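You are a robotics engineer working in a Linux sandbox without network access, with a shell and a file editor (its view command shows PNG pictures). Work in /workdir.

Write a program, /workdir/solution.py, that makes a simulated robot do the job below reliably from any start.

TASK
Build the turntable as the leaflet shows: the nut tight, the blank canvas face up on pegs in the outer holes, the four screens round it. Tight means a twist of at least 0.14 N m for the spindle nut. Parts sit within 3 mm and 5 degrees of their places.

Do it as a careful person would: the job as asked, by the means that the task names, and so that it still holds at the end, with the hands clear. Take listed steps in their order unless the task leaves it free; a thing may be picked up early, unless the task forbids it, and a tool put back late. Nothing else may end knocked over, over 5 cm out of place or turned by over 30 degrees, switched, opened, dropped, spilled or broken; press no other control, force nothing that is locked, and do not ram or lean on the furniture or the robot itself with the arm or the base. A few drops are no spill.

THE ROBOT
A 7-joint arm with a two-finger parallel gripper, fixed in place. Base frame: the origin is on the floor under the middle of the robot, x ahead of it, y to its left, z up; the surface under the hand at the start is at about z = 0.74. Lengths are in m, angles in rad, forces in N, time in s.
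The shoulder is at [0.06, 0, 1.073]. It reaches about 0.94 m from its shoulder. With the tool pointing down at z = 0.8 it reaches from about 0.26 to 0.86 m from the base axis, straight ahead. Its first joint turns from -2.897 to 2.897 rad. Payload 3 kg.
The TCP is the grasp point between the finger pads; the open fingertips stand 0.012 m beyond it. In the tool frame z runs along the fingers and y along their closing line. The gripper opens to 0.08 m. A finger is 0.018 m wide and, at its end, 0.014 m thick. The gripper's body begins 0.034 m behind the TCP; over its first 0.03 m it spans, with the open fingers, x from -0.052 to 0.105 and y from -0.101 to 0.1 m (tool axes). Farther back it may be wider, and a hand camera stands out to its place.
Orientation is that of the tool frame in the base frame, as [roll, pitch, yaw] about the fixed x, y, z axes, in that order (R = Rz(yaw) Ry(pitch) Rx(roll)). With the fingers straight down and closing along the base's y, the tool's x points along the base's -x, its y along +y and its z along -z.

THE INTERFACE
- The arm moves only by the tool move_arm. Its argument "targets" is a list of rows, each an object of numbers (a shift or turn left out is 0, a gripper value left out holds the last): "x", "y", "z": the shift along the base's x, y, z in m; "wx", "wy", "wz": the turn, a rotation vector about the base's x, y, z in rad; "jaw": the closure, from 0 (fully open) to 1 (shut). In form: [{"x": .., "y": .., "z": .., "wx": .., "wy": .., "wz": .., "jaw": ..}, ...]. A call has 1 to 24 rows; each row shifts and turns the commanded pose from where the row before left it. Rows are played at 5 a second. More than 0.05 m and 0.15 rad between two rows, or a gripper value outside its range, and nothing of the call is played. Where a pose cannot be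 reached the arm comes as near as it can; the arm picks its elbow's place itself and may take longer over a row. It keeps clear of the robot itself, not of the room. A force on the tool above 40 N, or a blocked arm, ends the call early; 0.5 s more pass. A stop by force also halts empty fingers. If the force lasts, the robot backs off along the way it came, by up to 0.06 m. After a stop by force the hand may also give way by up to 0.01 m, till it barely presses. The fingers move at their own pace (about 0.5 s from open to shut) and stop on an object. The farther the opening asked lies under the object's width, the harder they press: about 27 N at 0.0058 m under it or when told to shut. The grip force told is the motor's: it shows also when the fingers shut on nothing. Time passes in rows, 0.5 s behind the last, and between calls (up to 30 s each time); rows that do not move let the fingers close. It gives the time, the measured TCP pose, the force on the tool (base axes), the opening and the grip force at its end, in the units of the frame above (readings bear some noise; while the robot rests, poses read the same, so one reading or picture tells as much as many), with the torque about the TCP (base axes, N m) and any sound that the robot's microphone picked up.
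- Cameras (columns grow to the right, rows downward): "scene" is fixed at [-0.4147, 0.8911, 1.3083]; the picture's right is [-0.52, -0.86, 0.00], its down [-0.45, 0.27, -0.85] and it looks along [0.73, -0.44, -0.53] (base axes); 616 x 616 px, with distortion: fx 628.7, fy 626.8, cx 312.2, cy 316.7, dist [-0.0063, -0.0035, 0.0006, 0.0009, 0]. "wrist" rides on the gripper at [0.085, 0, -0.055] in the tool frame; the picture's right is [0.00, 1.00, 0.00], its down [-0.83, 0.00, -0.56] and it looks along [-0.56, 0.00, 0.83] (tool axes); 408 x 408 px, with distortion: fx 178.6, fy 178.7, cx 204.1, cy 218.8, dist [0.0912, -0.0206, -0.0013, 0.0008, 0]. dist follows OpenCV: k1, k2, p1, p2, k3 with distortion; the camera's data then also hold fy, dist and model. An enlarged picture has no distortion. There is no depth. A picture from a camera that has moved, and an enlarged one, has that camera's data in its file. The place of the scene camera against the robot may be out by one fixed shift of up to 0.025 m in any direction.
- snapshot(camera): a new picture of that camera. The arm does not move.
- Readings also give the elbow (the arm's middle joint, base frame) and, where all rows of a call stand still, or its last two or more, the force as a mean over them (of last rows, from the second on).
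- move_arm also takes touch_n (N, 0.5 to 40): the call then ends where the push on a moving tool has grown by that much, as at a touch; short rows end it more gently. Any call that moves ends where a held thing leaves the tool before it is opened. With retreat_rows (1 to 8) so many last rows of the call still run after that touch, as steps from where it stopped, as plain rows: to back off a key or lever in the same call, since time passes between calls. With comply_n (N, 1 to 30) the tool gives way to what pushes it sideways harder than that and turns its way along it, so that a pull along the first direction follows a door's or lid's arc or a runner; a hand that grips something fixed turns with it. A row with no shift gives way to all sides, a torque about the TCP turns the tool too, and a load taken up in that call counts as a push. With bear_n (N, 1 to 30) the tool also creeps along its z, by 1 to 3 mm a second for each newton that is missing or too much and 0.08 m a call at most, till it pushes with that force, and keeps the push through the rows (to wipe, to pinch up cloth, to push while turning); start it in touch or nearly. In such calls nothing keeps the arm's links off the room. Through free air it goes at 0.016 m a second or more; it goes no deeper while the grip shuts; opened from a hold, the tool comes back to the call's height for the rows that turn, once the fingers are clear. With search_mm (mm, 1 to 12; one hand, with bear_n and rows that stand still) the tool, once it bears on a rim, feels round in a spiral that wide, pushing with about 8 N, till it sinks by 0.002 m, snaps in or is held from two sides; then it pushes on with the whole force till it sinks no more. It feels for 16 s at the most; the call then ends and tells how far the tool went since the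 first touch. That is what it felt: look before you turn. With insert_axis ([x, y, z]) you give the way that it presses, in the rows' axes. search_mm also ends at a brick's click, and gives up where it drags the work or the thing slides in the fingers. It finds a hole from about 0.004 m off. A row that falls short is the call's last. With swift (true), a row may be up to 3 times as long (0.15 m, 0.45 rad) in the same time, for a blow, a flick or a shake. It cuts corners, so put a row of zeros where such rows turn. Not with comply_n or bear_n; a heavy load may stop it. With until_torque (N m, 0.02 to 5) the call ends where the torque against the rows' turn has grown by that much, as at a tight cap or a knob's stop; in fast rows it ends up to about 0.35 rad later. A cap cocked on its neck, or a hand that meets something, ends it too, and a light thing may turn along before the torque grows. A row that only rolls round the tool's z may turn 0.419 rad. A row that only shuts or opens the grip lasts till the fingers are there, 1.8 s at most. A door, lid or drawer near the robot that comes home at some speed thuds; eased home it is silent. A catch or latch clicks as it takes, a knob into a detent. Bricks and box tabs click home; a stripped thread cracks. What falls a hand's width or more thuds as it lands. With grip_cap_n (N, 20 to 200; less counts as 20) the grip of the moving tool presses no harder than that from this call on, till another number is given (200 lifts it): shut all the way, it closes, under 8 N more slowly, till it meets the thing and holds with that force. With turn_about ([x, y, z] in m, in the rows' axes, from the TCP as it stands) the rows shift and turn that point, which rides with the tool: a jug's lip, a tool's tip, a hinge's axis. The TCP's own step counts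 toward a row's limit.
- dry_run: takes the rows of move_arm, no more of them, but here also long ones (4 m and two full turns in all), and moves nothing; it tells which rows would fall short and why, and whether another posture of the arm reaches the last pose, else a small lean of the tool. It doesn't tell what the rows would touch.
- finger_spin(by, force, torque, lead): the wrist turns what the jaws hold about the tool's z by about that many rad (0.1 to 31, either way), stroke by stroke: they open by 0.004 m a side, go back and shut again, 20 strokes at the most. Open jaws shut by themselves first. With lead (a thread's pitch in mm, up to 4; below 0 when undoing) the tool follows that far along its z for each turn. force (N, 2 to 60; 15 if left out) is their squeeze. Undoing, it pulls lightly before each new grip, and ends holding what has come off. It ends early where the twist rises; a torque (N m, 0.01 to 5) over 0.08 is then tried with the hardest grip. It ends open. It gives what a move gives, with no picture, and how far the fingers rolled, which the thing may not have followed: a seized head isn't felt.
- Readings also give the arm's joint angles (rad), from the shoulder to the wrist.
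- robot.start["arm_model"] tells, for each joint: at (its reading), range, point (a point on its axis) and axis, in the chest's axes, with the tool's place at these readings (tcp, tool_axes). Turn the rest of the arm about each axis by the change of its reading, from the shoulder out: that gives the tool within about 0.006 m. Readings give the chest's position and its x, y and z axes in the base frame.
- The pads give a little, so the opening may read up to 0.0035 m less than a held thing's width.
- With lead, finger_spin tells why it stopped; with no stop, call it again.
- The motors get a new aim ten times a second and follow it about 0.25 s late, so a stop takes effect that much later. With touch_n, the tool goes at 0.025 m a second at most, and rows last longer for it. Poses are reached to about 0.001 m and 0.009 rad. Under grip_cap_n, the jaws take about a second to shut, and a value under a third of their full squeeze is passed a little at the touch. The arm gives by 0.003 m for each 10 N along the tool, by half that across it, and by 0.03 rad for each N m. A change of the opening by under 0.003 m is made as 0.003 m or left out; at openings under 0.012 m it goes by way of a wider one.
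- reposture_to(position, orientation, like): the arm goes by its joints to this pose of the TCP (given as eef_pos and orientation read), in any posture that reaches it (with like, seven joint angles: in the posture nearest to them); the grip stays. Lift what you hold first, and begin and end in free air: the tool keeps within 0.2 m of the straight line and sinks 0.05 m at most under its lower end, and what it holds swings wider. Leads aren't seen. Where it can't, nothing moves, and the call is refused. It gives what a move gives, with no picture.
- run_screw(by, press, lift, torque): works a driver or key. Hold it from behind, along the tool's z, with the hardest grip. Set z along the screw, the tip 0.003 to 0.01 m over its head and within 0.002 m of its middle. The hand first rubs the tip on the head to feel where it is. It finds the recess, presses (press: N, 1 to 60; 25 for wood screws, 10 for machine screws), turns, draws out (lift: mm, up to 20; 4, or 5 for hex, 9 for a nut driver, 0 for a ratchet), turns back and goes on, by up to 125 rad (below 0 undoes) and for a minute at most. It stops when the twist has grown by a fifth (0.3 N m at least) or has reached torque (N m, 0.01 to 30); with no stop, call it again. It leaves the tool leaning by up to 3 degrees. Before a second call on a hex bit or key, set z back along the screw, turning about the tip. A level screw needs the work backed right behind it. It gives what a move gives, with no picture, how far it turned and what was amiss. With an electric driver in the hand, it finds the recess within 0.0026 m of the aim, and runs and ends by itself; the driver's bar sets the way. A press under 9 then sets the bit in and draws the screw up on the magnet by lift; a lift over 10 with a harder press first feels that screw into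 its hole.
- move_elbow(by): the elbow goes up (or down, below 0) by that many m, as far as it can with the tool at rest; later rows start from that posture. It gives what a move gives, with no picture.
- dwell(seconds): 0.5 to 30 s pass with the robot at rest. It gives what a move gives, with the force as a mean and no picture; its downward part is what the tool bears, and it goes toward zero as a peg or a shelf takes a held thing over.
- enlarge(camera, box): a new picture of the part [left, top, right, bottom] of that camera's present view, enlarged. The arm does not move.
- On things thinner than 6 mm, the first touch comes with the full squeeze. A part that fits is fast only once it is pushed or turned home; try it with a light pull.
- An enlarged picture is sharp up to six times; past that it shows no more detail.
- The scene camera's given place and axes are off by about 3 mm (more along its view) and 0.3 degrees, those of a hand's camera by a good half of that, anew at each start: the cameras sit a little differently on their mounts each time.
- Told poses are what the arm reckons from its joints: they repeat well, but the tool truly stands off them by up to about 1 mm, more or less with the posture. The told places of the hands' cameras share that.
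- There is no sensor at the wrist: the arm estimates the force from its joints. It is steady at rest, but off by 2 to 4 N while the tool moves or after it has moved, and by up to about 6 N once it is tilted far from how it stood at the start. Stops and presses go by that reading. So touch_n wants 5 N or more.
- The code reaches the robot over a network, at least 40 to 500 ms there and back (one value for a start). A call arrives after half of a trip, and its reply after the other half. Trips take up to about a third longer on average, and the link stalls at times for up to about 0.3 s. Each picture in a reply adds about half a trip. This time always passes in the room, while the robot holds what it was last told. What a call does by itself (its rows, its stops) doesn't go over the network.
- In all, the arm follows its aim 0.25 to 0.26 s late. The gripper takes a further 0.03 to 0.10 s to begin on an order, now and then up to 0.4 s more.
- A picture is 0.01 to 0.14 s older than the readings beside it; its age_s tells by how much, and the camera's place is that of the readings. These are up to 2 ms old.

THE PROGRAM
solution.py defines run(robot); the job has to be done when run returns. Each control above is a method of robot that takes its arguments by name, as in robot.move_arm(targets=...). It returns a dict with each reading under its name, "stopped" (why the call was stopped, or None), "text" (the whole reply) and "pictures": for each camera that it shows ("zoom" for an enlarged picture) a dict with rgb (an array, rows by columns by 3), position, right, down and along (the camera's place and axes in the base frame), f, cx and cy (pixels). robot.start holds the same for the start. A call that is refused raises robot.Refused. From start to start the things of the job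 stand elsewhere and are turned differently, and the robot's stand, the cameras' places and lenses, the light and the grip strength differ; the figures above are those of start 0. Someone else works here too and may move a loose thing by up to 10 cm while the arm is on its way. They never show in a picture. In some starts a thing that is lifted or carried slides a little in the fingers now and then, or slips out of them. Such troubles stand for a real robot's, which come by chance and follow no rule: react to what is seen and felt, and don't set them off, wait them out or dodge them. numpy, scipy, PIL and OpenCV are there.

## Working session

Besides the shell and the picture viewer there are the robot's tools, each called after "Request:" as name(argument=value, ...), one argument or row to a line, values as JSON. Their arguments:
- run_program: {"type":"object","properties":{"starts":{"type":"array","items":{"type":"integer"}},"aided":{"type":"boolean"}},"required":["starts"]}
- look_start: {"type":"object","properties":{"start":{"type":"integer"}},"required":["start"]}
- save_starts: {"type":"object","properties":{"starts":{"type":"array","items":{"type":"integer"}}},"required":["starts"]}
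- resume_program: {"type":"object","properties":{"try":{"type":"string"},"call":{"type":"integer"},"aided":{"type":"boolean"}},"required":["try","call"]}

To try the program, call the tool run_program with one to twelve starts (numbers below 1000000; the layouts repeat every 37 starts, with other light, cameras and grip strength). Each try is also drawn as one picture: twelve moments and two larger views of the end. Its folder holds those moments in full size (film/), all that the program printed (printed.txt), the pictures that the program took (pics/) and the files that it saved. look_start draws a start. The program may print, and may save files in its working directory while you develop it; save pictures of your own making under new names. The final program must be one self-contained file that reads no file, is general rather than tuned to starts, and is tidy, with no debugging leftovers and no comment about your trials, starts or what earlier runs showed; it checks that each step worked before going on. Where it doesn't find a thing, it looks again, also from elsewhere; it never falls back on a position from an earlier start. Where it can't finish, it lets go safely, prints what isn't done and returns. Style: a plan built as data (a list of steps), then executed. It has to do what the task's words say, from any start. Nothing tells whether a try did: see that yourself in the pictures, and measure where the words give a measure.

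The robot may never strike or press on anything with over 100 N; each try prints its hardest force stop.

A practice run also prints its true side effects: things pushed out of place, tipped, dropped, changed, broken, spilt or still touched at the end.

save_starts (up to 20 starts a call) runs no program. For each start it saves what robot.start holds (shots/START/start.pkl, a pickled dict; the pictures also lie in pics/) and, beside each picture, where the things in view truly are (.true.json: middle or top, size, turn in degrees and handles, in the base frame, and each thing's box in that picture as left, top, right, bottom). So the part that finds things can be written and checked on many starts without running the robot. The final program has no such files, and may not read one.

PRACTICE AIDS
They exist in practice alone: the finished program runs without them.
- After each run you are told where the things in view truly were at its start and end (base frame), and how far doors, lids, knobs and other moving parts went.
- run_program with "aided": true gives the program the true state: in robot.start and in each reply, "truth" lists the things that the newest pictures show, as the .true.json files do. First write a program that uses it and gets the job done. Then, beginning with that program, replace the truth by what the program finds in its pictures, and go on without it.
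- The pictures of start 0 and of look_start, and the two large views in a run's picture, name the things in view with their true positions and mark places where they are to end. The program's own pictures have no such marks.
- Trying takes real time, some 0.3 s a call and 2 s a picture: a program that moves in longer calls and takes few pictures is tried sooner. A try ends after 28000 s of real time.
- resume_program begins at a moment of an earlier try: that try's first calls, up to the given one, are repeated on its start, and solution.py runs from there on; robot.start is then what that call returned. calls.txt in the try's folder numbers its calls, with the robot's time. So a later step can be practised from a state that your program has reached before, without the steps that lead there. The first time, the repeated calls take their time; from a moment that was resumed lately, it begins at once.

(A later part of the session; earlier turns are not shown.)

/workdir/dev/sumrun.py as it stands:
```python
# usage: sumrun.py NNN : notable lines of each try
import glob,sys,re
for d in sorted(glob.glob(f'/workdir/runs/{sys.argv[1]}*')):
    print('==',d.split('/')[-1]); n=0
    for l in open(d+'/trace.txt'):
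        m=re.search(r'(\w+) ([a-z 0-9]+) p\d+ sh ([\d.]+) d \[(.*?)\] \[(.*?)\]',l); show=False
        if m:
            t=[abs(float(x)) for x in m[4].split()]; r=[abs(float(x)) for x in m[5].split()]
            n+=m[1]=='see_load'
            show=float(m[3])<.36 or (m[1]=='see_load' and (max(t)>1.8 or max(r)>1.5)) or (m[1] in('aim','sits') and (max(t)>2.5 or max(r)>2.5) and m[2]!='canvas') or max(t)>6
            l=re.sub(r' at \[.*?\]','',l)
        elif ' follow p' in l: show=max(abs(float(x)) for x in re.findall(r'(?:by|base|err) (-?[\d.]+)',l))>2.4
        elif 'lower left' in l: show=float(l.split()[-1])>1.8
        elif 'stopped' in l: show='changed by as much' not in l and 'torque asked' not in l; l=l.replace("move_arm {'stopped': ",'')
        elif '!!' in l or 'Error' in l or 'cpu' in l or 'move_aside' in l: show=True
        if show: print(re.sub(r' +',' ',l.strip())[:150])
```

Request:
run_program(
  starts=[41,43,50,51,56,58,59,60,61,62,45,55],
  aided=true,
)

```text
start 41: the program ran to its end; ended at 1024 s after 624 calls; force stops 0; side effects: none; picture: runs/029_start41/film.png
truly, at the start (base frame, m): turntable base middle [0.632, 0.078, 0.776], turned -178.0 degrees; slide ring middle [0.488, -0.119, 0.746], turned 9.0 degrees; hub middle [0.563, -0.12, 0.756], turned -101.0 degrees; yellow arm middle [0.516, -0.191, 0.747], turned 4.0 degrees; orange arm middle [0.515, -0.342, 0.747], turned -100.0 degrees; brass collar middle [0.794, -0.357, 0.744], turned -172.0 degrees; canvas peg middle [0.777, -0.17, 0.763], turned 166.0 degrees; canvas peg middle [0.641, -0.124, 0.763], turned 125.0 degrees; canvas peg middle [0.708, -0.237, 0.772], turned -90.0 degrees; canvas peg middle [0.587, -0.308, 0.763], turned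 106.0 degrees; blank canvas middle [0.598, 0.345, 0.798], turned -90.0 degrees; splash screen middle [0.598, 0.559, 0.799], turned 0.0 degrees; splash screen middle [0.598, 0.527, 0.799], turned 0.0 degrees; splash screen middle [0.598, 0.493, 0.799], turned 0.0 degrees; splash screen middle [0.598, 0.463, 0.799], turned 0.0 degrees; spindle nut middle [0.596, -0.39, 0.748], turned 152.0 degrees
truly, at the end (base frame, m): turntable base middle [0.632, 0.078, 0.776], turned -178.0 degrees; yellow arm middle [0.632, 0.078, 0.787], turned 1.0 degrees; orange arm middle [0.632, 0.078, 0.787], turned -89.0 degrees; canvas peg middle [0.712, 0.08, 0.804], turned -177.0 degrees; canvas peg middle [0.633, -0.002, 0.804], turned -61.0 degrees; canvas peg middle [0.552, 0.077, 0.804], turned -90.0 degrees; canvas peg middle [0.63, 0.158, 0.804], turned -117.0 degrees; blank canvas middle [0.633, 0.077, 0.822], turned -178.0 degrees; splash screen middle [0.508, 0.073, 0.807], turned 92.0 degrees; splash screen middle [0.756, 0.083, 0.807], turned 92.0 degrees; splash screen middle [0.636, -0.046, 0.807], turned 2.0 degrees; splash screen middle [0.627, 0.203, 0.807], turned 2.0 degrees; leaflet middle [0.932, 0.19, 0.873], turned -98.0 degrees
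peg 1 in an outer hole: the peg 1 is not where it was

start 43: the program ran to its end; ended at 1375 s after 855 calls; force stops 0; side effects: none; picture: runs/029_start43/film.png
truly, at the start (base frame, m): turntable base middle [0.384, 0.401, 0.776], turned -45.0 degrees; slide ring middle [0.596, 0.456, 0.746], turned 56.0 degrees; hub middle [0.717, 0.016, 0.756], turned -9.0 degrees; yellow arm middle [0.754, 0.405, 0.747], turned 108.0 degrees; orange arm middle [0.655, 0.151, 0.747], turned -129.0 degrees; brass collar middle [0.52, 0.147, 0.744], turned -78.0 degrees; canvas peg middle [0.583, 0.26, 0.763], turned -99.0 degrees; canvas peg middle [0.612, 0.316, 0.763], turned 23.0 degrees; canvas peg middle [0.739, 0.262, 0.772], turned -45.0 degrees; canvas peg middle [0.713, 0.131, 0.763], turned 112.0 degrees; blank canvas middle [0.25, 0.596, 0.798], turned -45.0 degrees; splash screen middle [0.098, 0.747, 0.799], turned 45.0 degrees; splash screen middle [0.121, 0.725, 0.799], turned 45.0 degrees; splash screen middle [0.145, 0.701, 0.799], turned 45.0 degrees; splash screen middle [0.166, 0.68, 0.799], turned 45.0 degrees; spindle nut middle [0.804, 0.071, 0.748], turned 142.0 degrees
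truly, at the end (base frame, m): turntable base middle [0.384, 0.401, 0.776], turned -45.0 degrees; slide ring middle [0.384, 0.4, 0.76], turned 91.0 degrees; hub middle [0.384, 0.401, 0.782], turned 44.0 degrees; yellow arm middle [0.384, 0.401, 0.787], turned 43.0 degrees; orange arm middle [0.384, 0.401, 0.787], turned -47.0 degrees; canvas peg middle [0.44, 0.341, 0.805], turned -91.0 degrees; canvas peg middle [0.329, 0.46, 0.805], turned 159.0 degrees; canvas peg middle [0.444, 0.457, 0.805], turned -2.0 degrees; canvas peg middle [0.325, 0.346, 0.805], turned 156.0 degrees; blank canvas middle [0.38, 0.401, 0.818], turned -137.0 degrees; splash screen middle [0.098, 0.747, 0.799], turned 45.0 degrees; splash screen middle [0.121, 0.725, 0.799], turned 45.0 degrees; splash screen middle [0.145, 0.701, 0.799], turned 45.0 degrees; splash screen middle [0.166, 0.68, 0.799], turned 45.0 degrees; leaflet middle [0.596, 0.718, 0.873], turned -35.0 degrees
orange arm across it: the orange arm does not go home
canvas between the cones: the canvas does not sit right
canvas between the cones: the canvas does not sit right
canvas between the cones: the canvas does not sit right
canvas between the cones: the canvas does not sit right
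canvas between the cones: the canvas does not sit right
Not done: canvas between the cones; cross still square; measure the base again; find the screens; screen 1 in its slots; screen 2 in its slots; screen 3 in its slots; screen 4 in its slots; last look

start 50: the program ran to its end; ended at 1088 s after 774 calls; force stops 0; side effects: none; picture: runs/029_start50/film.png
truly, at the start (base frame, m): turntable base middle [0.292, 0.367, 0.776], turned -50.0 degrees; slide ring middle [0.475, 0.254, 0.746], turned -32.0 degrees; hub middle [0.725, 0.127, 0.756], turned -36.0 degrees; yellow arm middle [0.502, 0.129, 0.747], turned 38.0 degrees; orange arm middle [0.536, 0.091, 0.747], turned 45.0 degrees; brass collar middle [0.635, -0.024, 0.744], turned -34.0 degrees; canvas peg middle [0.623, 0.427, 0.763], turned 6.0 degrees; canvas peg middle [0.463, 0.171, 0.763], turned 29.0 degrees; canvas peg middle [0.633, 0.227, 0.772], turned -45.0 degrees; canvas peg middle [0.562, -0.066, 0.763], turned 71.0 degrees; blank canvas middle [0.144, 0.561, 0.798], turned -45.0 degrees; splash screen middle [-0.008, 0.712, 0.799], turned 45.0 degrees; splash screen middle [0.015, 0.689, 0.799], turned 45.0 degrees; splash screen middle [0.039, 0.665, 0.799], turned 45.0 degrees; splash screen middle [0.06, 0.644, 0.799], turned 45.0 degrees; spindle nut middle [0.635, 0.057, 0.748], turned 88.0 degrees
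truly, at the end (base frame, m): turntable base middle [0.292, 0.367, 0.776], turned -50.0 degrees; yellow arm middle [0.292, 0.367, 0.787], turned 130.0 degrees; orange arm middle [0.292, 0.367, 0.787], turned 40.0 degrees; canvas peg middle [0.23, 0.316, 0.804], turned -104.0 degrees; canvas peg middle [0.343, 0.306, 0.804], turned 128.0 degrees; canvas peg middle [0.241, 0.429, 0.804], turned 87.0 degrees; canvas peg middle [0.353, 0.418, 0.804], turned 156.0 degrees; blank canvas middle [0.292, 0.368, 0.822], turned -140.0 degrees; splash screen middle [0.197, 0.288, 0.807], turned -50.0 degrees; splash screen middle [0.372, 0.272, 0.807], turned 40.0 degrees; splash screen middle [0.387, 0.447, 0.807], turned -50.0 degrees; splash screen middle [0.214, 0.462, 0.807], turned -140.0 degrees; leaflet middle [0.407, 0.669, 0.873], turned -51.0 degrees
last look: not seen in place: screen 2
last look: not seen in place: screen 2
last look: not seen in place: screen 2
last look: not seen in place: screen 2

start 51: the program ran to its end; ended at 1136 s after 853 calls; force stops 1, the hardest at 40 N; side effects: none; picture: runs/029_start51/film.png
truly, at the start (base frame, m): turntable base middle [0.288, 0.518, 0.776], turned 135.0 degrees; slide ring middle [0.336, 0.24, 0.746], turned 71.0 degrees; hub middle [0.424, 0.315, 0.756], turned -53.0 degrees; yellow arm middle [0.465, 0.249, 0.747], turned 42.0 degrees; orange arm middle [0.556, 0.209, 0.747], turned -108.0 degrees; brass collar middle [0.384, 0.37, 0.744], turned -22.0 degrees; canvas peg middle [0.494, 0.481, 0.763], turned 43.0 degrees; canvas peg middle [0.592, 0.457, 0.763], turned -10.0 degrees; canvas peg middle [0.69, 0.473, 0.763], turned -148.0 degrees; canvas peg middle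 [0.564, 0.07, 0.763], turned 117.0 degrees; blank canvas middle [0.108, 0.667, 0.798], turned -45.0 degrees; splash screen middle [-0.043, 0.818, 0.799], turned 45.0 degrees; splash screen middle [-0.02, 0.795, 0.799], turned 45.0 degrees; splash screen middle [0.004, 0.771, 0.799], turned 45.0 degrees; splash screen middle [0.025, 0.75, 0.799], turned 45.0 degrees; spindle nut middle [0.653, 0.153, 0.748], turned -165.0 degrees
truly, at the end (base frame, m): turntable base middle [0.29, 0.514, 0.776], turned 135.0 degrees; slide ring middle [0.29, 0.514, 0.76], turned -61.0 degrees; hub middle [0.29, 0.514, 0.782], turned -41.0 degrees; yellow arm middle [0.291, 0.515, 0.787], turned 50.0 degrees; orange arm middle [0.29, 0.515, 0.787], turned -41.0 degrees; brass collar middle [0.29, 0.515, 0.798], turned -121.0 degrees; canvas peg middle [0.23, 0.567, 0.804], turned 77.0 degrees; canvas peg middle [0.342, 0.576, 0.804], turned 8.0 degrees; canvas peg middle [0.239, 0.453, 0.804], turned 171.0 degrees; canvas peg middle [0.472, 0.346, 0.752], turned -139.0 degrees; blank canvas middle [0.108, 0.667, 0.798], turned -45.0 degrees; splash screen middle [-0.043, 0.818, 0.799], turned 45.0 degrees; splash screen middle [-0.02, 0.795, 0.799], turned 45.0 degrees; splash screen middle [0.004, 0.771, 0.799], turned 45.0 degrees; splash screen middle [0.025, 0.75, 0.799], turned 45.0 degrees; spindle nut middle [0.29, 0.514, 0.812], turned 84.0 degrees
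orange arm across it: the orange arm has left the fingers
nut tight: the nut does not go home
nut tight: the hand was stopped in row 2: the force on the tool passed its limit at 40 N (the readings are from after the stop); the commanded pose is now the measured one
nut tight: the hand was stopped in row 5: the held thing left the tool; the commanded pose is now the measured one
peg 4 in an outer hole: the orange arm is not where it was
peg 4 in an outer hole: the orange arm is not where it was
peg 4 in an outer hole: the orange arm is not where it was
peg 4 in an outer hole: the orange arm is not where it was
peg 4 in an outer hole: the arm was the held thing left the tool; the commanded pose is now the measured one
Not done: peg 4 in an outer hole; cross square to the base; canvas on the pegs; canvas between the cones; cross still square; measure the base again; find the screens; screen 1 in its slots; screen 2 in its slots; screen 3 in its slots; screen 4 in its slots; last look

start 56: the program ran to its end; ended at 1102 s after 617 calls; force stops 0; side effects: none; picture: runs/029_start56/film.png
truly, at the start (base frame, m): turntable base middle [0.27, 0.395, 0.776], turned 139.0 degrees; slide ring middle [0.6, 0.395, 0.746], turned 93.0 degrees; hub middle [0.446, 0.275, 0.756], turned 102.0 degrees; yellow arm middle [0.472, 0.178, 0.747], turned 36.0 degrees; orange arm middle [0.501, 0.126, 0.747], turned 45.0 degrees; brass collar middle [0.497, 0.041, 0.744], turned -94.0 degrees; canvas peg middle [0.435, 0.51, 0.763], turned -76.0 degrees; canvas peg middle [0.559, 0.301, 0.772], turned -45.0 degrees; canvas peg middle [0.583, 0.053, 0.763], turned 90.0 degrees; canvas peg middle [0.656, 0.296, 0.763], turned 177.0 degrees; blank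 canvas middle [0.108, 0.596, 0.798], turned -45.0 degrees; splash screen middle [-0.043, 0.747, 0.799], turned 45.0 degrees; splash screen middle [-0.02, 0.725, 0.799], turned 45.0 degrees; splash screen middle [0.004, 0.701, 0.799], turned 45.0 degrees; splash screen middle [0.025, 0.68, 0.799], turned 45.0 degrees; spindle nut middle [0.609, 0.16, 0.748], turned 140.0 degrees
truly, at the end (base frame, m): turntable base middle [0.27, 0.394, 0.776], turned 139.0 degrees; yellow arm middle [0.269, 0.394, 0.787], turned 47.0 degrees; orange arm middle [0.27, 0.394, 0.787], turned 137.0 degrees; canvas peg middle [0.215, 0.335, 0.804], turned -88.0 degrees; canvas peg middle [0.211, 0.448, 0.804], turned 1.0 degrees; canvas peg middle [0.328, 0.339, 0.804], turned -177.0 degrees; canvas peg middle [0.324, 0.453, 0.804], turned -166.0 degrees; blank canvas middle [0.268, 0.393, 0.822], turned -133.0 degrees; splash screen middle [0.188, 0.301, 0.807], turned -41.0 degrees; splash screen middle [0.364, 0.314, 0.807], turned 49.0 degrees; splash screen middle [0.351, 0.488, 0.807], turned -41.0 degrees; splash screen middle [0.175, 0.475, 0.807], turned 49.0 degrees; leaflet middle [0.505, 0.682, 0.873], turned -44.0 degrees

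start 58: the program ran to its end; ended at 1016 s after 725 calls; force stops 0; side effects: none; picture: runs/029_start58/film.png
truly, at the start (base frame, m): turntable base middle [0.382, 0.532, 0.776], turned -47.0 degrees; slide ring middle [0.621, 0.048, 0.746], turned -22.0 degrees; hub middle [0.51, 0.376, 0.756], turned -58.0 degrees; yellow arm middle [0.509, 0.239, 0.747], turned 47.0 degrees; orange arm middle [0.708, 0.212, 0.747], turned -31.0 degrees; brass collar middle [0.498, 0.14, 0.744], turned 5.0 degrees; canvas peg middle [0.282, 0.341, 0.763], turned -81.0 degrees; canvas peg middle [0.4, 0.299, 0.763], turned -178.0 degrees; canvas peg middle [0.645, 0.507, 0.763], turned 139.0 degrees; canvas peg middle [0.561, 0.127, 0.763], turned -168.0 degrees; blank canvas middle [0.179, 0.667, 0.798], turned -45.0 degrees; splash screen middle [0.028, 0.818, 0.799], turned 45.0 degrees; splash screen middle [0.05, 0.795, 0.799], turned 45.0 degrees; splash screen middle [0.074, 0.771, 0.799], turned 45.0 degrees; splash screen middle [0.095, 0.75, 0.799], turned 45.0 degrees; spindle nut middle [0.571, 0.201, 0.748], turned -9.0 degrees
truly, at the end (base frame, m): turntable base middle [0.382, 0.532, 0.776], turned -47.0 degrees; slide ring middle [0.382, 0.532, 0.76], turned 29.0 degrees; hub middle [0.382, 0.532, 0.782], turned -139.0 degrees; yellow arm middle [0.382, 0.532, 0.787], turned 40.0 degrees; orange arm middle [0.382, 0.532, 0.787], turned 132.0 degrees; canvas peg middle [0.328, 0.592, 0.804], turned -10.0 degrees; canvas peg middle [0.321, 0.48, 0.804], turned 147.0 degrees; canvas peg middle [0.443, 0.584, 0.804], turned 60.0 degrees; canvas peg middle [0.435, 0.472, 0.804], turned -80.0 degrees; blank canvas middle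 [0.383, 0.531, 0.822], turned -138.0 degrees; splash screen middle [0.472, 0.617, 0.807], turned 133.0 degrees; splash screen middle [0.292, 0.446, 0.807], turned 133.0 degrees; splash screen middle [0.467, 0.442, 0.807], turned 43.0 degrees; splash screen middle [0.297, 0.623, 0.807], turned 43.0 degrees; leaflet middle [0.54, 0.755, 0.873], turned -45.0 degrees
slide ring on the spindle: the hand was stopped in row 3: the held thing left the tool; the commanded pose is now the measured one
slide ring on the spindle: there is no way to take the slide ring
slide ring on the spindle: there is no way to take the slide ring

start 59: the program ran to its end; ended at 1015 s after 695 calls; force stops 0; side effects: none; picture: runs/029_start59/film.png
truly, at the start (base frame, m): turntable base middle [0.386, 0.441, 0.776], turned -41.0 degrees; slide ring middle [0.447, 0.131, 0.746], turned 10.0 degrees; hub middle [0.523, 0.262, 0.756], turned -9.0 degrees; yellow arm middle [0.823, 0.301, 0.747], turned -14.0 degrees; orange arm middle [0.578, 0.079, 0.747], turned 28.0 degrees; brass collar middle [0.616, -0.018, 0.744], turned 127.0 degrees; canvas peg middle [0.383, 0.179, 0.763], turned -5.0 degrees; canvas peg middle [0.63, 0.301, 0.772], turned -45.0 degrees; canvas peg middle [0.667, 0.168, 0.752], turned 136.0 degrees; canvas peg middle [0.81, 0.162, 0.763], turned -110.0 degrees; blank canvas middle [0.179, 0.596, 0.798], turned -45.0 degrees; splash screen middle [0.028, 0.747, 0.799], turned 45.0 degrees; splash screen middle [0.05, 0.725, 0.799], turned 45.0 degrees; splash screen middle [0.074, 0.701, 0.799], turned 45.0 degrees; splash screen middle [0.095, 0.68, 0.799], turned 45.0 degrees; spindle nut middle [0.732, 0.113, 0.748], turned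 -25.0 degrees
truly, at the end (base frame, m): turntable base middle [0.386, 0.441, 0.776], turned -41.0 degrees; yellow arm middle [0.385, 0.441, 0.787], turned 49.0 degrees; orange arm middle [0.385, 0.441, 0.787], turned 138.0 degrees; canvas peg middle [0.326, 0.495, 0.804], turned -2.0 degrees; canvas peg middle [0.437, 0.501, 0.804], turned -104.0 degrees; canvas peg middle [0.445, 0.387, 0.804], turned 49.0 degrees; canvas peg middle [0.333, 0.381, 0.804], turned -31.0 degrees; blank canvas middle [0.385, 0.441, 0.822], turned -131.0 degrees; splash screen middle [0.305, 0.347, 0.807], turned 139.0 degrees; splash screen middle [0.292, 0.522, 0.807], turned 49.0 degrees; splash screen middle [0.48, 0.36, 0.807], turned 49.0 degrees; splash screen middle [0.466, 0.535, 0.807], turned -41.0 degrees; leaflet middle [0.614, 0.647, 0.873], turned -42.0 degrees
screen 3 in its slots: the screen 3 has left the fingers
screen 3 in its slots: the screen 3 slid in the fingers

start 60: the program ran to its end; ended at 912 s after 609 calls; force stops 0; side effects: none; picture: runs/029_start60/film.png
truly, at the start (base frame, m): turntable base middle [0.553, 0.2, 0.776], turned -90.0 degrees; slide ring middle [0.517, -0.024, 0.746], turned -147.0 degrees; hub middle [0.598, -0.001, 0.756], turned 103.0 degrees; yellow arm middle [0.491, -0.134, 0.747], turned -3.0 degrees; orange arm middle [0.506, -0.262, 0.747], turned -42.0 degrees; brass collar middle [0.394, -0.041, 0.744], turned -173.0 degrees; canvas peg middle [0.734, 0.066, 0.763], turned 68.0 degrees; canvas peg middle [0.751, -0.043, 0.763], turned 171.0 degrees; canvas peg middle [0.703, -0.073, 0.763], turned 20.0 degrees; canvas peg middle [0.747, -0.175, 0.763], turned -125.0 degrees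; blank canvas middle [0.548, 0.445, 0.798], turned -90.0 degrees; splash screen middle [0.548, 0.659, 0.799], turned 0.0 degrees; splash screen middle [0.548, 0.627, 0.799], turned 0.0 degrees; splash screen middle [0.548, 0.593, 0.799], turned 0.0 degrees; splash screen middle [0.548, 0.563, 0.799], turned 0.0 degrees; spindle nut middle [0.743, -0.292, 0.748], turned 136.0 degrees
truly, at the end (base frame, m): turntable base middle [0.553, 0.2, 0.776], turned -90.0 degrees; hub middle [0.553, 0.2, 0.782], turned 88.0 degrees; yellow arm middle [0.553, 0.2, 0.787], turned -3.0 degrees; orange arm middle [0.553, 0.2, 0.787], turned 89.0 degrees; canvas peg middle [0.554, 0.28, 0.804], turned 157.0 degrees; canvas peg middle [0.551, 0.119, 0.804], turned -84.0 degrees; canvas peg middle [0.472, 0.204, 0.804], turned 3.0 degrees; canvas peg middle [0.633, 0.196, 0.804], turned -97.0 degrees; blank canvas middle [0.554, 0.199, 0.822], turned 178.0 degrees; splash screen middle [0.677, 0.199, 0.807], turned 90.0 degrees; splash screen middle [0.554, 0.324, 0.807], turned 0.0 degrees; splash screen middle [0.553, 0.076, 0.807], turned 0.0 degrees; splash screen middle [0.429, 0.2, 0.807], turned 90.0 degrees; leaflet middle [0.904, 0.136, 0.873], turned -85.0 degrees

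start 61: the program ran to its end; ended at 918 s after 645 calls; force stops 0; side effects: none; picture: runs/029_start61/film.png
truly, at the start (base frame, m): turntable base middle [0.51, 0.006, 0.776], turned -89.0 degrees; slide ring middle [0.348, -0.179, 0.746], turned -72.0 degrees; hub middle [0.439, -0.242, 0.756], turned -90.0 degrees; yellow arm middle [0.465, -0.343, 0.747], turned 2.0 degrees; orange arm middle [0.435, -0.419, 0.747], turned 175.0 degrees; brass collar middle [0.528, -0.23, 0.744], turned -89.0 degrees; canvas peg middle [0.493, -0.177, 0.763], turned -124.0 degrees; canvas peg middle [0.357, -0.291, 0.763], turned 0.0 degrees; canvas peg middle [0.78, -0.336, 0.763], turned -89.0 degrees; canvas peg middle [0.602, -0.482, 0.763], turned 173.0 degrees; blank canvas middle [0.498, 0.245, 0.798], turned -90.0 degrees; splash screen middle [0.498, 0.459, 0.799], turned 0.0 degrees; splash screen middle [0.498, 0.427, 0.799], turned 0.0 degrees; splash screen middle [0.498, 0.393, 0.799], turned 0.0 degrees; splash screen middle [0.498, 0.363, 0.799], turned 0.0 degrees; spindle nut middle [0.363, -0.481, 0.748], turned -84.0 degrees
truly, at the end (base frame, m): turntable base middle [0.51, 0.006, 0.776], turned -89.0 degrees; yellow arm middle [0.51, 0.005, 0.787], turned 2.0 degrees; orange arm middle [0.51, 0.005, 0.787], turned -88.0 degrees; canvas peg middle [0.512, -0.075, 0.804], turned 43.0 degrees; canvas peg middle [0.59, 0.009, 0.804], turned 63.0 degrees; canvas peg middle [0.43, 0.002, 0.804], turned 168.0 degrees; canvas peg middle [0.507, 0.085, 0.804], turned -134.0 degrees; blank canvas middle [0.51, 0.005, 0.822], turned -176.0 degrees; splash screen middle [0.386, 0.004, 0.807], turned 91.0 degrees; splash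 screen middle [0.512, -0.118, 0.807], turned 1.0 degrees; splash screen middle [0.509, 0.129, 0.807], turned 1.0 degrees; splash screen middle [0.634, 0.007, 0.807], turned -89.0 degrees; leaflet middle [0.806, 0.126, 0.873], turned -86.0 degrees

start 62: the program ran to its end; ended at 918 s after 570 calls; force stops 0; side effects: none; picture: runs/029_start62/film.png
truly, at the start (base frame, m): turntable base middle [0.285, 0.497, 0.776], turned -45.0 degrees; slide ring middle [0.184, 0.35, 0.746], turned -42.0 degrees; hub middle [0.448, 0.351, 0.756], turned 154.0 degrees; yellow arm middle [0.375, 0.216, 0.747], turned -82.0 degrees; orange arm middle [0.576, 0.245, 0.747], turned 127.0 degrees; brass collar middle [0.512, 0.067, 0.744], turned -16.0 degrees; canvas peg middle [0.608, 0.458, 0.763], turned -89.0 degrees; canvas peg middle [0.658, 0.44, 0.763], turned -136.0 degrees; canvas peg middle [0.598, 0.333, 0.772], turned -45.0 degrees; canvas peg middle [0.58, 0.284, 0.752], turned 7.0 degrees; blank canvas middle [0.108, 0.667, 0.798], turned -45.0 degrees; splash screen middle [-0.043, 0.818, 0.799], turned 45.0 degrees; splash screen middle [-0.02, 0.795, 0.799], turned 45.0 degrees; splash screen middle [0.004, 0.771, 0.799], turned 45.0 degrees; splash screen middle [0.025, 0.75, 0.799], turned 45.0 degrees; spindle nut middle [0.474, 0.145, 0.748], turned -30.0 degrees
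truly, at the end (base frame, m): turntable base middle [0.285, 0.497, 0.776], turned -45.0 degrees; yellow arm middle [0.285, 0.497, 0.787], turned -46.0 degrees; orange arm middle [0.285, 0.497, 0.787], turned 45.0 degrees; canvas peg middle [0.23, 0.555, 0.804], turned -165.0 degrees; canvas peg middle [0.342, 0.555, 0.804], turned -106.0 degrees; canvas peg middle [0.229, 0.44, 0.804], turned 0.0 degrees; canvas peg middle [0.341, 0.439, 0.804], turned -115.0 degrees; blank canvas middle [0.287, 0.498, 0.822], turned -134.0 degrees; splash screen middle [0.198, 0.409, 0.807], turned 135.0 degrees; splash screen middle [0.373, 0.584, 0.807], turned 135.0 degrees; splash screen middle [0.373, 0.41, 0.807], turned 45.0 degrees; splash screen middle [0.198, 0.585, 0.807], turned 45.0 degrees; leaflet middle [0.452, 0.789, 0.873], turned -33.0 degrees

start 45: the program ran to its end; ended at 418 s after 418 calls; force stops 0; side effects: none; picture: runs/029_start45/film.png
truly, at the start (base frame, m): turntable base middle [0.336, 0.42, 0.776], turned -43.0 degrees; slide ring middle [0.458, 0.266, 0.746], turned 23.0 degrees; hub middle [0.408, 0.18, 0.756], turned -17.0 degrees; yellow arm middle [0.598, 0.153, 0.747], turned 57.0 degrees; orange arm middle [0.811, 0.243, 0.747], turned 75.0 degrees; brass collar middle [0.533, 0.362, 0.744], turned 66.0 degrees; canvas peg middle [0.626, 0.394, 0.763], turned 62.0 degrees; canvas peg middle [0.711, 0.377, 0.763], turned 113.0 degrees; canvas peg middle [0.697, 0.285, 0.763], turned 36.0 degrees; canvas peg middle [0.572, 0.001, 0.763], turned -149.0 degrees; blank canvas middle [0.179, 0.596, 0.798], turned -45.0 degrees; splash screen middle [0.028, 0.747, 0.799], turned 45.0 degrees; splash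 screen middle [0.05, 0.725, 0.799], turned 45.0 degrees; splash screen middle [0.074, 0.701, 0.799], turned 45.0 degrees; splash screen middle [0.095, 0.68, 0.799], turned 45.0 degrees; spindle nut middle [0.659, 0.06, 0.748], turned -160.0 degrees
truly, at the end (base frame, m): turntable base middle [0.336, 0.42, 0.776], turned -43.0 degrees; slide ring middle [0.336, 0.42, 0.76], turned 1.0 degrees; hub middle [0.336, 0.42, 0.782], turned -43.0 degrees; yellow arm middle [0.336, 0.421, 0.787], turned 47.0 degrees; orange arm middle [0.903, 0.261, 0.747], turned 76.0 degrees; brass collar middle [0.533, 0.362, 0.744], turned 66.0 degrees; canvas peg middle [0.626, 0.394, 0.763], turned 62.0 degrees; canvas peg middle [0.711, 0.377, 0.763], turned 113.0 degrees; canvas peg middle [0.697, 0.285, 0.763], turned 36.0 degrees; canvas peg middle [0.572, 0.001, 0.763], turned -149.0 degrees; blank canvas middle [0.179, 0.596, 0.798], turned -45.0 degrees; splash screen middle [0.028, 0.747, 0.799], turned 45.0 degrees; splash screen middle [0.05, 0.725, 0.799], turned 45.0 degrees; splash screen middle [0.074, 0.701, 0.799], turned 45.0 degrees; splash screen middle [0.095, 0.68, 0.799], turned 45.0 degrees; spindle nut middle [0.659, 0.06, 0.748], turned -160.0 degrees
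hub on the ring: the yellow arm is not where it was
hub on the ring: the yellow arm is not where it was
hub on the ring: the yellow arm is not where it was
orange arm across it: the fingers did not get the orange arm
orange arm across it: there is no way to take the orange arm
orange arm across it: there is no way to take the orange arm
orange arm across it: there is no way to take the orange arm
orange arm across it: there is no way to take the orange arm
Not done: orange arm across it; collar on the cross; nut tight; peg 1 in an outer hole; peg 2 in an outer hole; peg 3 in an outer hole; peg 4 in an outer hole; cross square to the base; canvas on the pegs; canvas between the cones; cross still square; measure the base again; find the screens; screen 1 in its slots; screen 2 in its slots; screen 3 in its slots; screen 4 in its slots; last look

start 55: the program ran to its end; ended at 896 s after 645 calls; force stops 0; side effects: none; picture: runs/029_start55/film.png
truly, at the start (base frame, m): turntable base middle [0.254, 0.478, 0.776], turned -46.0 degrees; slide ring middle [0.46, 0.121, 0.746], turned -28.0 degrees; hub middle [0.438, 0.385, 0.756], turned -55.0 degrees; yellow arm middle [0.426, 0.258, 0.747], turned -147.0 degrees; orange arm middle [0.614, 0.181, 0.747], turned 140.0 degrees; brass collar middle [0.505, 0.203, 0.744], turned 130.0 degrees; canvas peg middle [0.441, 0.551, 0.763], turned 116.0 degrees; canvas peg middle [0.61, 0.45, 0.763], turned -27.0 degrees; canvas peg middle [0.612, 0.395, 0.752], turned -159.0 degrees; canvas peg middle [0.678, 0.496, 0.763], turned -59.0 degrees; blank canvas middle [0.108, 0.667, 0.798], turned -45.0 degrees; splash screen middle [-0.043, 0.818, 0.799], turned 45.0 degrees; splash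 screen middle [-0.02, 0.795, 0.799], turned 45.0 degrees; splash screen middle [0.004, 0.771, 0.799], turned 45.0 degrees; splash screen middle [0.025, 0.75, 0.799], turned 45.0 degrees; spindle nut middle [0.678, 0.359, 0.748], turned -24.0 degrees
truly, at the end (base frame, m): turntable base middle [0.253, 0.478, 0.776], turned -46.0 degrees; yellow arm middle [0.253, 0.478, 0.787], turned -137.0 degrees; orange arm middle [0.253, 0.478, 0.787], turned -47.0 degrees; canvas peg middle [0.195, 0.423, 0.804], turned 114.0 degrees; canvas peg middle [0.312, 0.533, 0.804], turned 0.0 degrees; canvas peg middle [0.308, 0.419, 0.804], turned -82.0 degrees; canvas peg middle [0.199, 0.536, 0.804], turned -16.0 degrees; blank canvas middle [0.254, 0.48, 0.822], turned -135.0 degrees; splash screen middle [0.164, 0.392, 0.807], turned 134.0 degrees; splash screen middle [0.343, 0.564, 0.807], turned 134.0 degrees; splash screen middle [0.34, 0.389, 0.807], turned 44.0 degrees; splash screen middle [0.167, 0.567, 0.807], turned 44.0 degrees; leaflet middle [0.534, 0.739, 0.873], turned -50.0 degrees
last look: not seen in place: screen 2
```

```bash
cd /workdir && python dev/sumrun.py 029_start43; python dev/sumrun.py 029_start51;  python dev/sumrun.py 029_start45
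```

```text
== 029_start43
228.6 c170 lower left 16.4
230.6 c171 lower left 7.0
251.7 c186 lower left 7.1
253.2 c187 lower left 7.1
274.4 c202 lower left 7.1
275.9 c203 lower left 6.9
375.0 c276 lower left 7.2
867.8 c498 see_load canvas p164 sh 0.69 d [-6.5 0.5 -3.1] [-0.3 0.5 0.4] | true-est [-5. -2.4 3.1] tilt 21
894.8 c516 sits canvas p169 sh 0.72 d [-7.7 1.1 -3.1] [-2.3 2.5 1. ] | true-est [ 2.9 -2.5 -1.4] tilt 9
1295.9 c814 follow p259 by -87.0 off base 0.6 err -2.1
1309.9 c819 follow p280 by -3.0 off base -2.4 err 0.9
1369.3 c852 follow p282 by -0.5 off base -2.9 err 0.4
1374.5 c855 cpu 127.19562865799999
== 029_start51
120.1 c109 see_load hub p46 sh 0.69 d [-0.4 -0. -1.9] [0.1 0.1 0.1] | true-est [-0.4 -0.5 -1.5] tilt 0
136.8 c120 lower left 37.7
138.0 c121 lower left 37.0
154.2 c133 lower left 2.0
192.3 c166 lower left 25.2
193.5 c167 lower left 23.9
205.6 c178 lower left 24.7
227.2 c195 'stopped in row 5: the held thing left the tool; the commande'} tcp [0.544 0.1696 0.7837] F [1.1, 0.7, -3.0] w 0.0
227.2 c195 !! take the orange arm has left the fingers
330.5 c290 lower left 9.7
356.3 c315 see_load nut p119 sh 0.57 d [ 1.6 0. -2.3] [-0. -0.3 0. ] | true-est [-0.3 -0.1 -1.9] tilt 0
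367.8 c325 lower left 2.7
369.1 c326 lower left 2.7
384.1 c341 lower left 3.1
385.3 c342 lower left 3.0
397.3 c354 lower left 2.6
398.6 c355 lower left 2.5
413.3 c365 lower left 6.0
475.8 c430 lower left 3.3
477.1 c431 lower left 3.3
490.2 c444 lower left 2.5
491.4 c445 lower left 2.5
507.5 c461 'stopped in row 2: the force on the tool passed its limit at '} tcp [0.2926 0.5185 0.8312] F [-1.6, -0.4, -1.1] w 0.0285
509.0 c462 'stopped in row 5: the held thing left the tool; the commande'} tcp [0.2934 0.5187 0.872 ] F [1.5, -0.1, -1.8] w 0.0
738.9 c534 see_load peg 1 p203 sh 0.60 d [-0.2 0. -2. ] [ 0.1 0.6 -0. ] | true-est [-1. 0.5 -2.3] tilt 0
784.1 c568 see_load peg 2 p212 sh 0.61 d [-0.2 0. -1.9] [-0.7 -0.2 0. ] | true-est [-0.3 -0.7 -2.3] tilt 1
806.6 c588 sits peg 2 p217 sh 0.13 d [-0.1 0.3 -0.9] [ 0.1 -0. 0. ] | true-est [-6.3 2.6 0.3] tilt 0
808.1 c590 follow p218 by 5.0 off base 5.1 err -0.1
834.0 c606 see_load peg 3 p222 sh 0.60 d [-0.2 -0. -2. ] [-0. -0.6 0. ] | true-est [-0.9 0. -2.2] tilt 0
846.6 c616 follow p224 by -0.0 off base 5.1 err -0.1
891.3 c644 follow p232 by 0.5 off base 5.3 err -0.3
901.9 c653 lower left 11.9
903.3 c654 lower left 11.9
908.4 c660 follow p236 by 0.5 off base 4.7 err 0.3
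908.4 c660 aim orange arm p236 sh 0.34 d [-4.2 1.5 -0. ] [ 0. -0. -0.7] | true-est [-2.2 5.7 0. ] tilt 0
911.1 c663 aim orange arm p238 sh 0.17 d [-0.3 -0. 0. ] [-0. -0. -0.3] | true-est [-2.5 5.9 -0. ] tilt 0
943.0 c704 follow p258 by 2.0 off base 3.4 err 1.7
977.0 c723 follow p267 by -0.5 off base 2.9 err 2.2
977.0 c723 aim orange arm p267 sh 0.24 d [ 0.4 -3.4 0. ] [ 0. 0. -1.3] | true-est [-4. 2.7 -0. ] tilt 0
980.1 c726 aim orange arm p269 sh 0.14 d [ 0.2 -1. 0. ] [ 0. 0. -1.9] | true-est [-4.3 1.7 -0. ] tilt 0
1020.4 c773 follow p287 by 120.0 off base 23.9 err -18.9
1055.8 c789 follow p298 by -39.0 off base -15.1 err 20.1
1055.8 c789 aim orange arm p298 sh 0.18 d [-4.3 -0.1 -0. ] [ 0. -0. 0.8] | true-est [-9.7 -7.9 0. ] tilt 0
1088.1 c830 follow p314 by 156.5 off base -38.6 err 43.6
1127.1 c849 follow p327 by 30.0 off base -8.6 err 13.6
1127.1 c849 aim orange arm p327 sh 0.10 d [-0.1 -4.2 -0. ] [ 0. -0. 0.5] | true-est [0.4 1.8 0. ] tilt 0
1132.6 c851 reposture_to {'stopped': 'the held thing left the tool; the commanded pose is now the ', 'heard': 'thud'} tcp [0.4574 0.34 0.895 ] F [2.4,
1132.6 c851 !! travel the arm was the held thing left the tool; the commanded pose is now the measured one
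1136.1 c853 cpu 166.579100859
== 029_start45
79.6 c82 check_neighbours yellow arm p41 sh 0.18 d [-0.9 -0.1 -0. ] [-0. -0. 0.2] | true-est [0.4 0.9 0. ] tilt 0
79.6 c82 !! take the yellow arm is not where it was
121.6 c121 check_neighbours yellow arm p66 sh 0.15 d [-0.9 -0.1 -0. ] [-0. -0. -0.1] | true-est [0.4 0.9 0. ] tilt 0
121.6 c121 !! take the yellow arm is not where it was
162.1 c160 check_neighbours yellow arm p91 sh 0.22 d [-0.8 0. -0. ] [-0. -0. 0.3] | true-est [0.5 0.8 0. ] tilt 0
162.1 c160 !! take the yellow arm is not where it was
203.0 c199 check_neighbours yellow arm p116 sh 0.23 d [-0.8 0.1 -0. ] [-0. -0. 0.1] | true-est [0.5 0.7 0. ] tilt 0
267.9 c252 see_load yellow arm p129 sh 0.77 d [0.1 0.1 0.7] [-0.2 4.8 -0.1] | true-est [ 1. 0.5 -0.4] tilt 5
280.2 c263 lower left 23.1
298.9 c279 !! take the fingers did not get the orange arm
417.6 c418 cpu 106.764519301
```

```bash
cd /workdir && grep -v "look_over" runs/029_start43/trace.txt | awk '$1>205 && $1<380' | cut -c1-175 | sed 's/  */ /g' | head -70; grep -v "look_over" runs/029_start43/trace.txt | awk '$1>830 && $1<990' | cut -c1-175 | sed 's/  */ /g'
```

```text
 212.8 c160 see_load orange arm p62 sh 0.56 d [ 0.1 0.1 -0. ] [ 0. -0. -0.] at [0.6541 0.1519 0.7699] | true-est [0.9 0.1 0.1] tilt 0
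 212.8 c160 take orange arm lean 0 cost 0.2 w 0.0234 F 28.0
 219.7 c164 see_load orange arm p63 sh 0.57 d [-0.1 0. -0. ] [ 0. -0. 0.] at [0.3408 0.3579 0.8523] | true-est [ 0.1 0.1 -0.3] tilt 0
 219.7 c165 follow p64 by -0.5 off base -0.6 err 0.1
 219.7 c165 aim yellow arm p64 sh 0.66 d [-0.3 0.3 0.1] [ 0. 0. -0.1] at [0.3831 0.4016 0.7801] | true-est [ 0.9 0.4 -0.1] tilt 0
 223.4 c167 see_load orange arm p65 sh 0.57 d [ 0. -0. -0.1] [ 0. 0. -0.] at [0.3835 0.4007 0.8219] | true-est [0.5 0.4 0.1] tilt 1
 223.4 c168 aim yellow arm p66 sh 0.66 d [-0.1 -0. 0.2] [ 0. 0. -0.] at [0.3831 0.4014 0.7802] | true-est [ 0.9 0.6 -0.2] tilt 0
 228.6 c170 move_arm {'stopped': 'stopped in row 7: the force on the tool changed by as much a'} tcp [0.4122 0.3709 0.8103] F [0.9, 0.3, 0.0] w 0.0235
 228.6 c170 lower left 16.4
 230.6 c171 move_arm {'stopped': 'stopped in row 5: the force on the tool changed by as much a'} tcp [0.413 0.3712 0.8006] F [1.5, 0.8, 0.0] w 0.0235
 230.6 c171 lower left 7.0
 237.1 c176 see_load orange arm p67 sh 0.52 d [ 0. -0. -0.] [ 0. -0. -0.] at [0.341 0.3587 0.8521] | true-est [-0.1 -0.7 -0.1] tilt 0
 237.1 c177 follow p68 by 0.5 off base -0.2 err -0.3
 237.1 c177 aim yellow arm p68 sh 0.66 d [ 0.1 -0.3 0.1] [ 0. 0. -0.4] at [0.3833 0.4013 0.7801] | true-est [ 0.7 -0.3 -0.1] tilt 0
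 240.8 c179 see_load orange arm p69 sh 0.53 d [ 0. -0. -0.] [ 0. -0. -0.] at [0.3834 0.4008 0.8217] | true-est [ 0.7 0.2 -0.7] tilt 0
 240.8 c180 aim yellow arm p70 sh 0.65 d [-0. 0. 0.2] [ 0. 0. -0.1] at [0.3833 0.4013 0.7802] | true-est [ 0.7 -0.3 -0.2] tilt 0
 251.7 c186 move_arm {'stopped': 'stopped in row 9: the force on the tool changed by as much a'} tcp [0.413 0.3713 0.8008] F [2.1, -0.3, 0.3] w 0.0235
 251.7 c186 lower left 7.1
 253.2 c187 move_arm {'stopped': 'stopped in row 3: the force on the tool changed by as much a'} tcp [0.413 0.3713 0.8007] F [0.4, 1.5, 1.5] w 0.0236
 253.2 c187 lower left 7.1
 262.2 c194 see_load orange arm p71 sh 0.52 d [-0. -0. 0.] [ 0. -0. -0.] at [0.3408 0.3575 0.8521] | true-est [ 0.2 0.5 -0.1] tilt 0
 262.2 c195 follow p72 by -0.0 off base -0.7 err 0.2
 262.2 c195 aim yellow arm p72 sh 0.67 d [-0.2 0.3 0.1] [0. 0. 0.] at [0.3829 0.4013 0.7801] | true-est [ 1.1 -0.3 -0.1] tilt 0
 268.5 c199 see_load orange arm p73 sh 0.52 d [ 0. 0. -0.] [ 0. -0. -0.] at [0.3824 0.4002 0.8225] | true-est [ 0.7 -0.3 -0.5] tilt 0
 268.5 c200 aim yellow arm p74 sh 0.66 d [ 0. -0.2 0.2] [0. 0. 0.] at [0.3831 0.4012 0.7802] | true-est [ 0.9 -0.2 -0.2] tilt 0
 274.4 c202 move_arm {'stopped': 'stopped in row 10: the force on the tool changed by as much '} tcp [0.4133 0.3712 0.8006] F [0.3, 1.9, 0.5] w 0.0236
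 274.4 c202 lower left 7.1
 275.9 c203 move_arm {'stopped': 'stopped in row 3: the force on the tool changed by as much a'} tcp [0.4129 0.371 0.8005] F [1.8, 0.8, 0.6] w 0.0236
 275.9 c203 lower left 6.9
 289.1 c209 move_arm {'stopped': 'stopped in row 12: the force on the tool changed by as much '} tcp [0.6287 0.119 0.7541] F [0.7, 2.9, 1.1] w 0.0236
 289.1 c209 lower left 0.3
 317.6 c245 follow p90 by -0.0 off base -0.7 err 0.2
 335.6 c249 check_neighbours nut p99 sh 0.44 d [0.1 0.4 0. ] [-0. 0. -0.] at [0.8029 0.072 0.74 ] | true-est [ 1.1 -1. 0.9] tilt 0
 335.6 c249 check_neighbours collar p99 sh 0.64 d [ 0.1 0.2 -0. ] [ 0. 0. -0.] at [0.5195 0.1471 0.74 ] | true-est [ 0.5 -0.1 -0.5] tilt 0
 335.6 c249 check_neighbours peg 1 p99 sh 0.69 d [ 0.2 0.3 -0.1] [ 0. -0. -0.] at [0.7126 0.1313 0.7629] | true-est [ 0.4 -0.3 -0.5] tilt 0
 335.6 c249 check_neighbours peg 2 p99 sh 0.71 d [ 0.3 0.5 -0. ] [-0. -0. 0.] at [0.7385 0.2633 0.772 ] | true-est [ 0.5 -1.3 -0.6] tilt 0
 335.6 c249 check_neighbours peg 3 p99 sh 0.71 d [ 0.1 0.3 -0.1] [ 0. -0. 0.] at [0.5826 0.2614 0.7629] | true-est [ 0.4 -1.4 -0.5] tilt 0
 335.6 c249 check_neighbours peg 4 p99 sh 0.71 d [ 0.1 0.2 -0. ] [-0. -0. 0.] at [0.6118 0.3176 0.763 ] | true-est [ 0.2 -1.6 -0.6] tilt 0
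 335.6 c250 sight orange arm p100 sh 0.62 d [0.2 1.5 0.2] [ 0. -0. -0.4] at [0.6538 0.1522 0.7402] | true-est [ 0.2 -0.2 -0.2] tilt 0
 339.2 c252 sight orange arm p101 sh 0.60 d [-0.2 -0.2 0. ] [ 0. -0. -0.] at [0.6538 0.1519 0.74 ] | true-est [ 0.2 0.1 -0. ] tilt 0
 339.2 c252 sight orange arm p101 sh 0.61 d [0.1 0.1 0.1] [-0. -0. 0.] at [0.6538 0.1521 0.7401] | true-est [ 0.2 -0.1 -0.1] tilt 0
 353.7 c263 see_load orange arm p102 sh 0.53 d [ 0. -0.1 0.1] [-0. -0. -0.] at [0.6537 0.1525 0.77 ] | true-est [ 0.2 -0.5 0. ] tilt 0
 353.7 c263 take orange arm lean 0 cost 0.4 w 0.0234 F 27.8
 363.2 c268 see_load orange arm p103 sh 0.59 d [-0.1 0. 0. ] [-0. -0. 0.] at [0.3403 0.3578 0.8524] | true-est [-0.3 0.2 -0.4] tilt 0
 363.2 c269 follow p104 by 0.5 off base -0.2 err -0.3
 363.2 c269 aim yellow arm p104 sh 0.66 d [ 0.3 -0.2 0. ] [ 0. 0. -0.4] at [0.3834 0.4013 0.78 ] | true-est [ 0.6 -0.3 -0. ] tilt 0
 368.0 c272 see_load orange arm p105 sh 0.56 d [-0. 0. -0.] [-0. 0. 0.] at [0.3835 0.4002 0.8221] | true-est [ 0.5 -0.2 -0.1] tilt 0
 368.0 c273 aim yellow arm p106 sh 0.69 d [-0.1 -0.2 0.2] [0. 0. 0.] at [0.3835 0.4011 0.7802] | true-est [ 0.5 -0.1 -0.2] tilt 0
 375.0 c276 move_arm {'stopped': 'stopped in row 9: the force on the tool changed by as much a'} tcp [0.4138 0.3706 0.8014] F [-0.9, 1.1, -0.9] w 0.0234
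 375.0 c276 lower left 7.2
 376.6 c277 lower left -0.1
 833.7 c479 sits peg 4 p160 sh 0.64 d [ 0.6 0.3 -0.4] [0.2 0.4 0. ] at [0.3272 0.4577 0.8036] | true-est [ 0.8 0.3 -0.2] tilt 0
 836.6 c482 follow p161 by -0.0 off base -0.5 err -0.0
 844.3 c486 sight canvas p162 sh 0.75 d [-0.5 -1.2 -0.8] [0. 0. 0.] at [0.2488 0.5957 0.7892] | true-est [1.2 0.3 0.3] tilt 0
 846.5 c488 sight canvas p163 sh 0.71 d [-0.1 -0.1 -0.5] [ 0. 0. -0.] at [0.2487 0.5956 0.7895] | true-est [1.3 0.4 0. ] tilt 0
 846.5 c488 sight canvas p163 sh 0.73 d [ 0.1 0.1 -0.7] [0. 0. 0.] at [0.2488 0.5957 0.7893] | true-est [1.2 0.3 0.2] tilt 0
 862.1 c494 take_canvas w 0.0122 F 26.8
 867.8 c498 see_load canvas p164 sh 0.69 d [-6.5 0.5 -3.1] [-0.3 0.5 0.4] at [0.3889 0.4074 0.89 ] | true-est [-5. -2.4 3.1] tilt 21
 867.8 c499 follow p165 by -0.0 off base -0.5 err -0.0
 867.8 c499 aim yellow arm p165 sh 0.58 d [-0.3 0.2 -0.3] [-0. -0. 0.1] at [0.3824 0.4012 0.7797] | true-est [ 1.6 -0.2 0.3] tilt 0
 871.4 c501 see_load canvas p166 sh 0.75 d [ 0. -0. -0.] [-0. -0. 0.] at [0.3862 0.4011 0.8616] | true-est [-4.3 -3. 2.5] tilt 21
 871.4 c502 aim yellow arm p167 sh 0.57 d [-0.1 -0. -0.4] [-0. -0. 0.] at [0.3824 0.4011 0.7796] | true-est [ 1.6 -0.1 0.4] tilt 0
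 881.2 c508 lower left -0.1
 894.8 c515 follow p168 by 1.0 off base 0.6 err -0.1
 894.8 c516 sits canvas p169 sh 0.72 d [-7.7 1.1 -3.1] [-2.3 2.5 1. ] at [0.3747 0.4022 0.8109] | true-est [ 2.9 -2.5 -1.4] tilt 9
 911.0 c525 nudge F [0.2, -0.8, -0.2]
 924.8 c532 nudge F [-1.1, 0.2, -1.1]
 938.4 c539 nudge F [-0.1, 0.3, -0.5]
 956.5 c550 nudge F [-0.6, -0.4, -0.1]
 958.9 c553 follow p170 by -1.5 off base -0.9 err 0.4
 958.9 c554 sits canvas p171 sh 0.84 d [-5. -1.3 -4.7] [1.3 6. 1.5] at [0.3773 0.3998 0.8093] | true-est [0.8 1.4 0.2] tilt 8
 988.1 c589 follow p181 by 0.5 off base -0.4 err -0.1
```

```bash
cd /workdir && cat dev/fits.py
```

```text
# usage: fits.py run pic... : draws the fits that used these pictures last
exec(open('dev/V.py').read())
D=pickle.load(open(glob.glob(f'runs/{sys.argv[1]}/log.pkl')[0],'rb')); ims=[]
SH=lambda n:{'spindle':SPINDLE,'stand':STAND,'screen':SCREEN,'rack':RACK}.get(n.rstrip(' 1234')) or kind_of(n).shape
for n in map(int,sys.argv[2:]):
    p=mkpic(D['log'][n]); F=[f for f in D['fits'] if f['pics'][-1]==n] or [f for f in D['fits'] if n in f['pics']]
    im=draw(p,[Thing(f['name'],Shape(*f['solids']) if f.get('solids') else SH(f['name']),f['pose']) for f in F],[Thing(a,SH(a),b) for f in F[:1] for a,b in f['others']] if len(F)==1 else [],gain=1.2)
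    cv2.putText(im,f"{n} "+' '.join(f"{f['name']} {f['share']:.2f}" for f in F[:2]),(8,28),0,.9,(255,255,0),2); ims.append(im)
sheet(ims,min(4,len(ims)) if len(ims)!=6 else 3,size=450 if len(ims)>3 and len(ims)!=6 else 560)
```

```bash
cd /workdir && python dev/fits.py 029_start43 164 166 169 171 70 74
```

```text
(no output)
```

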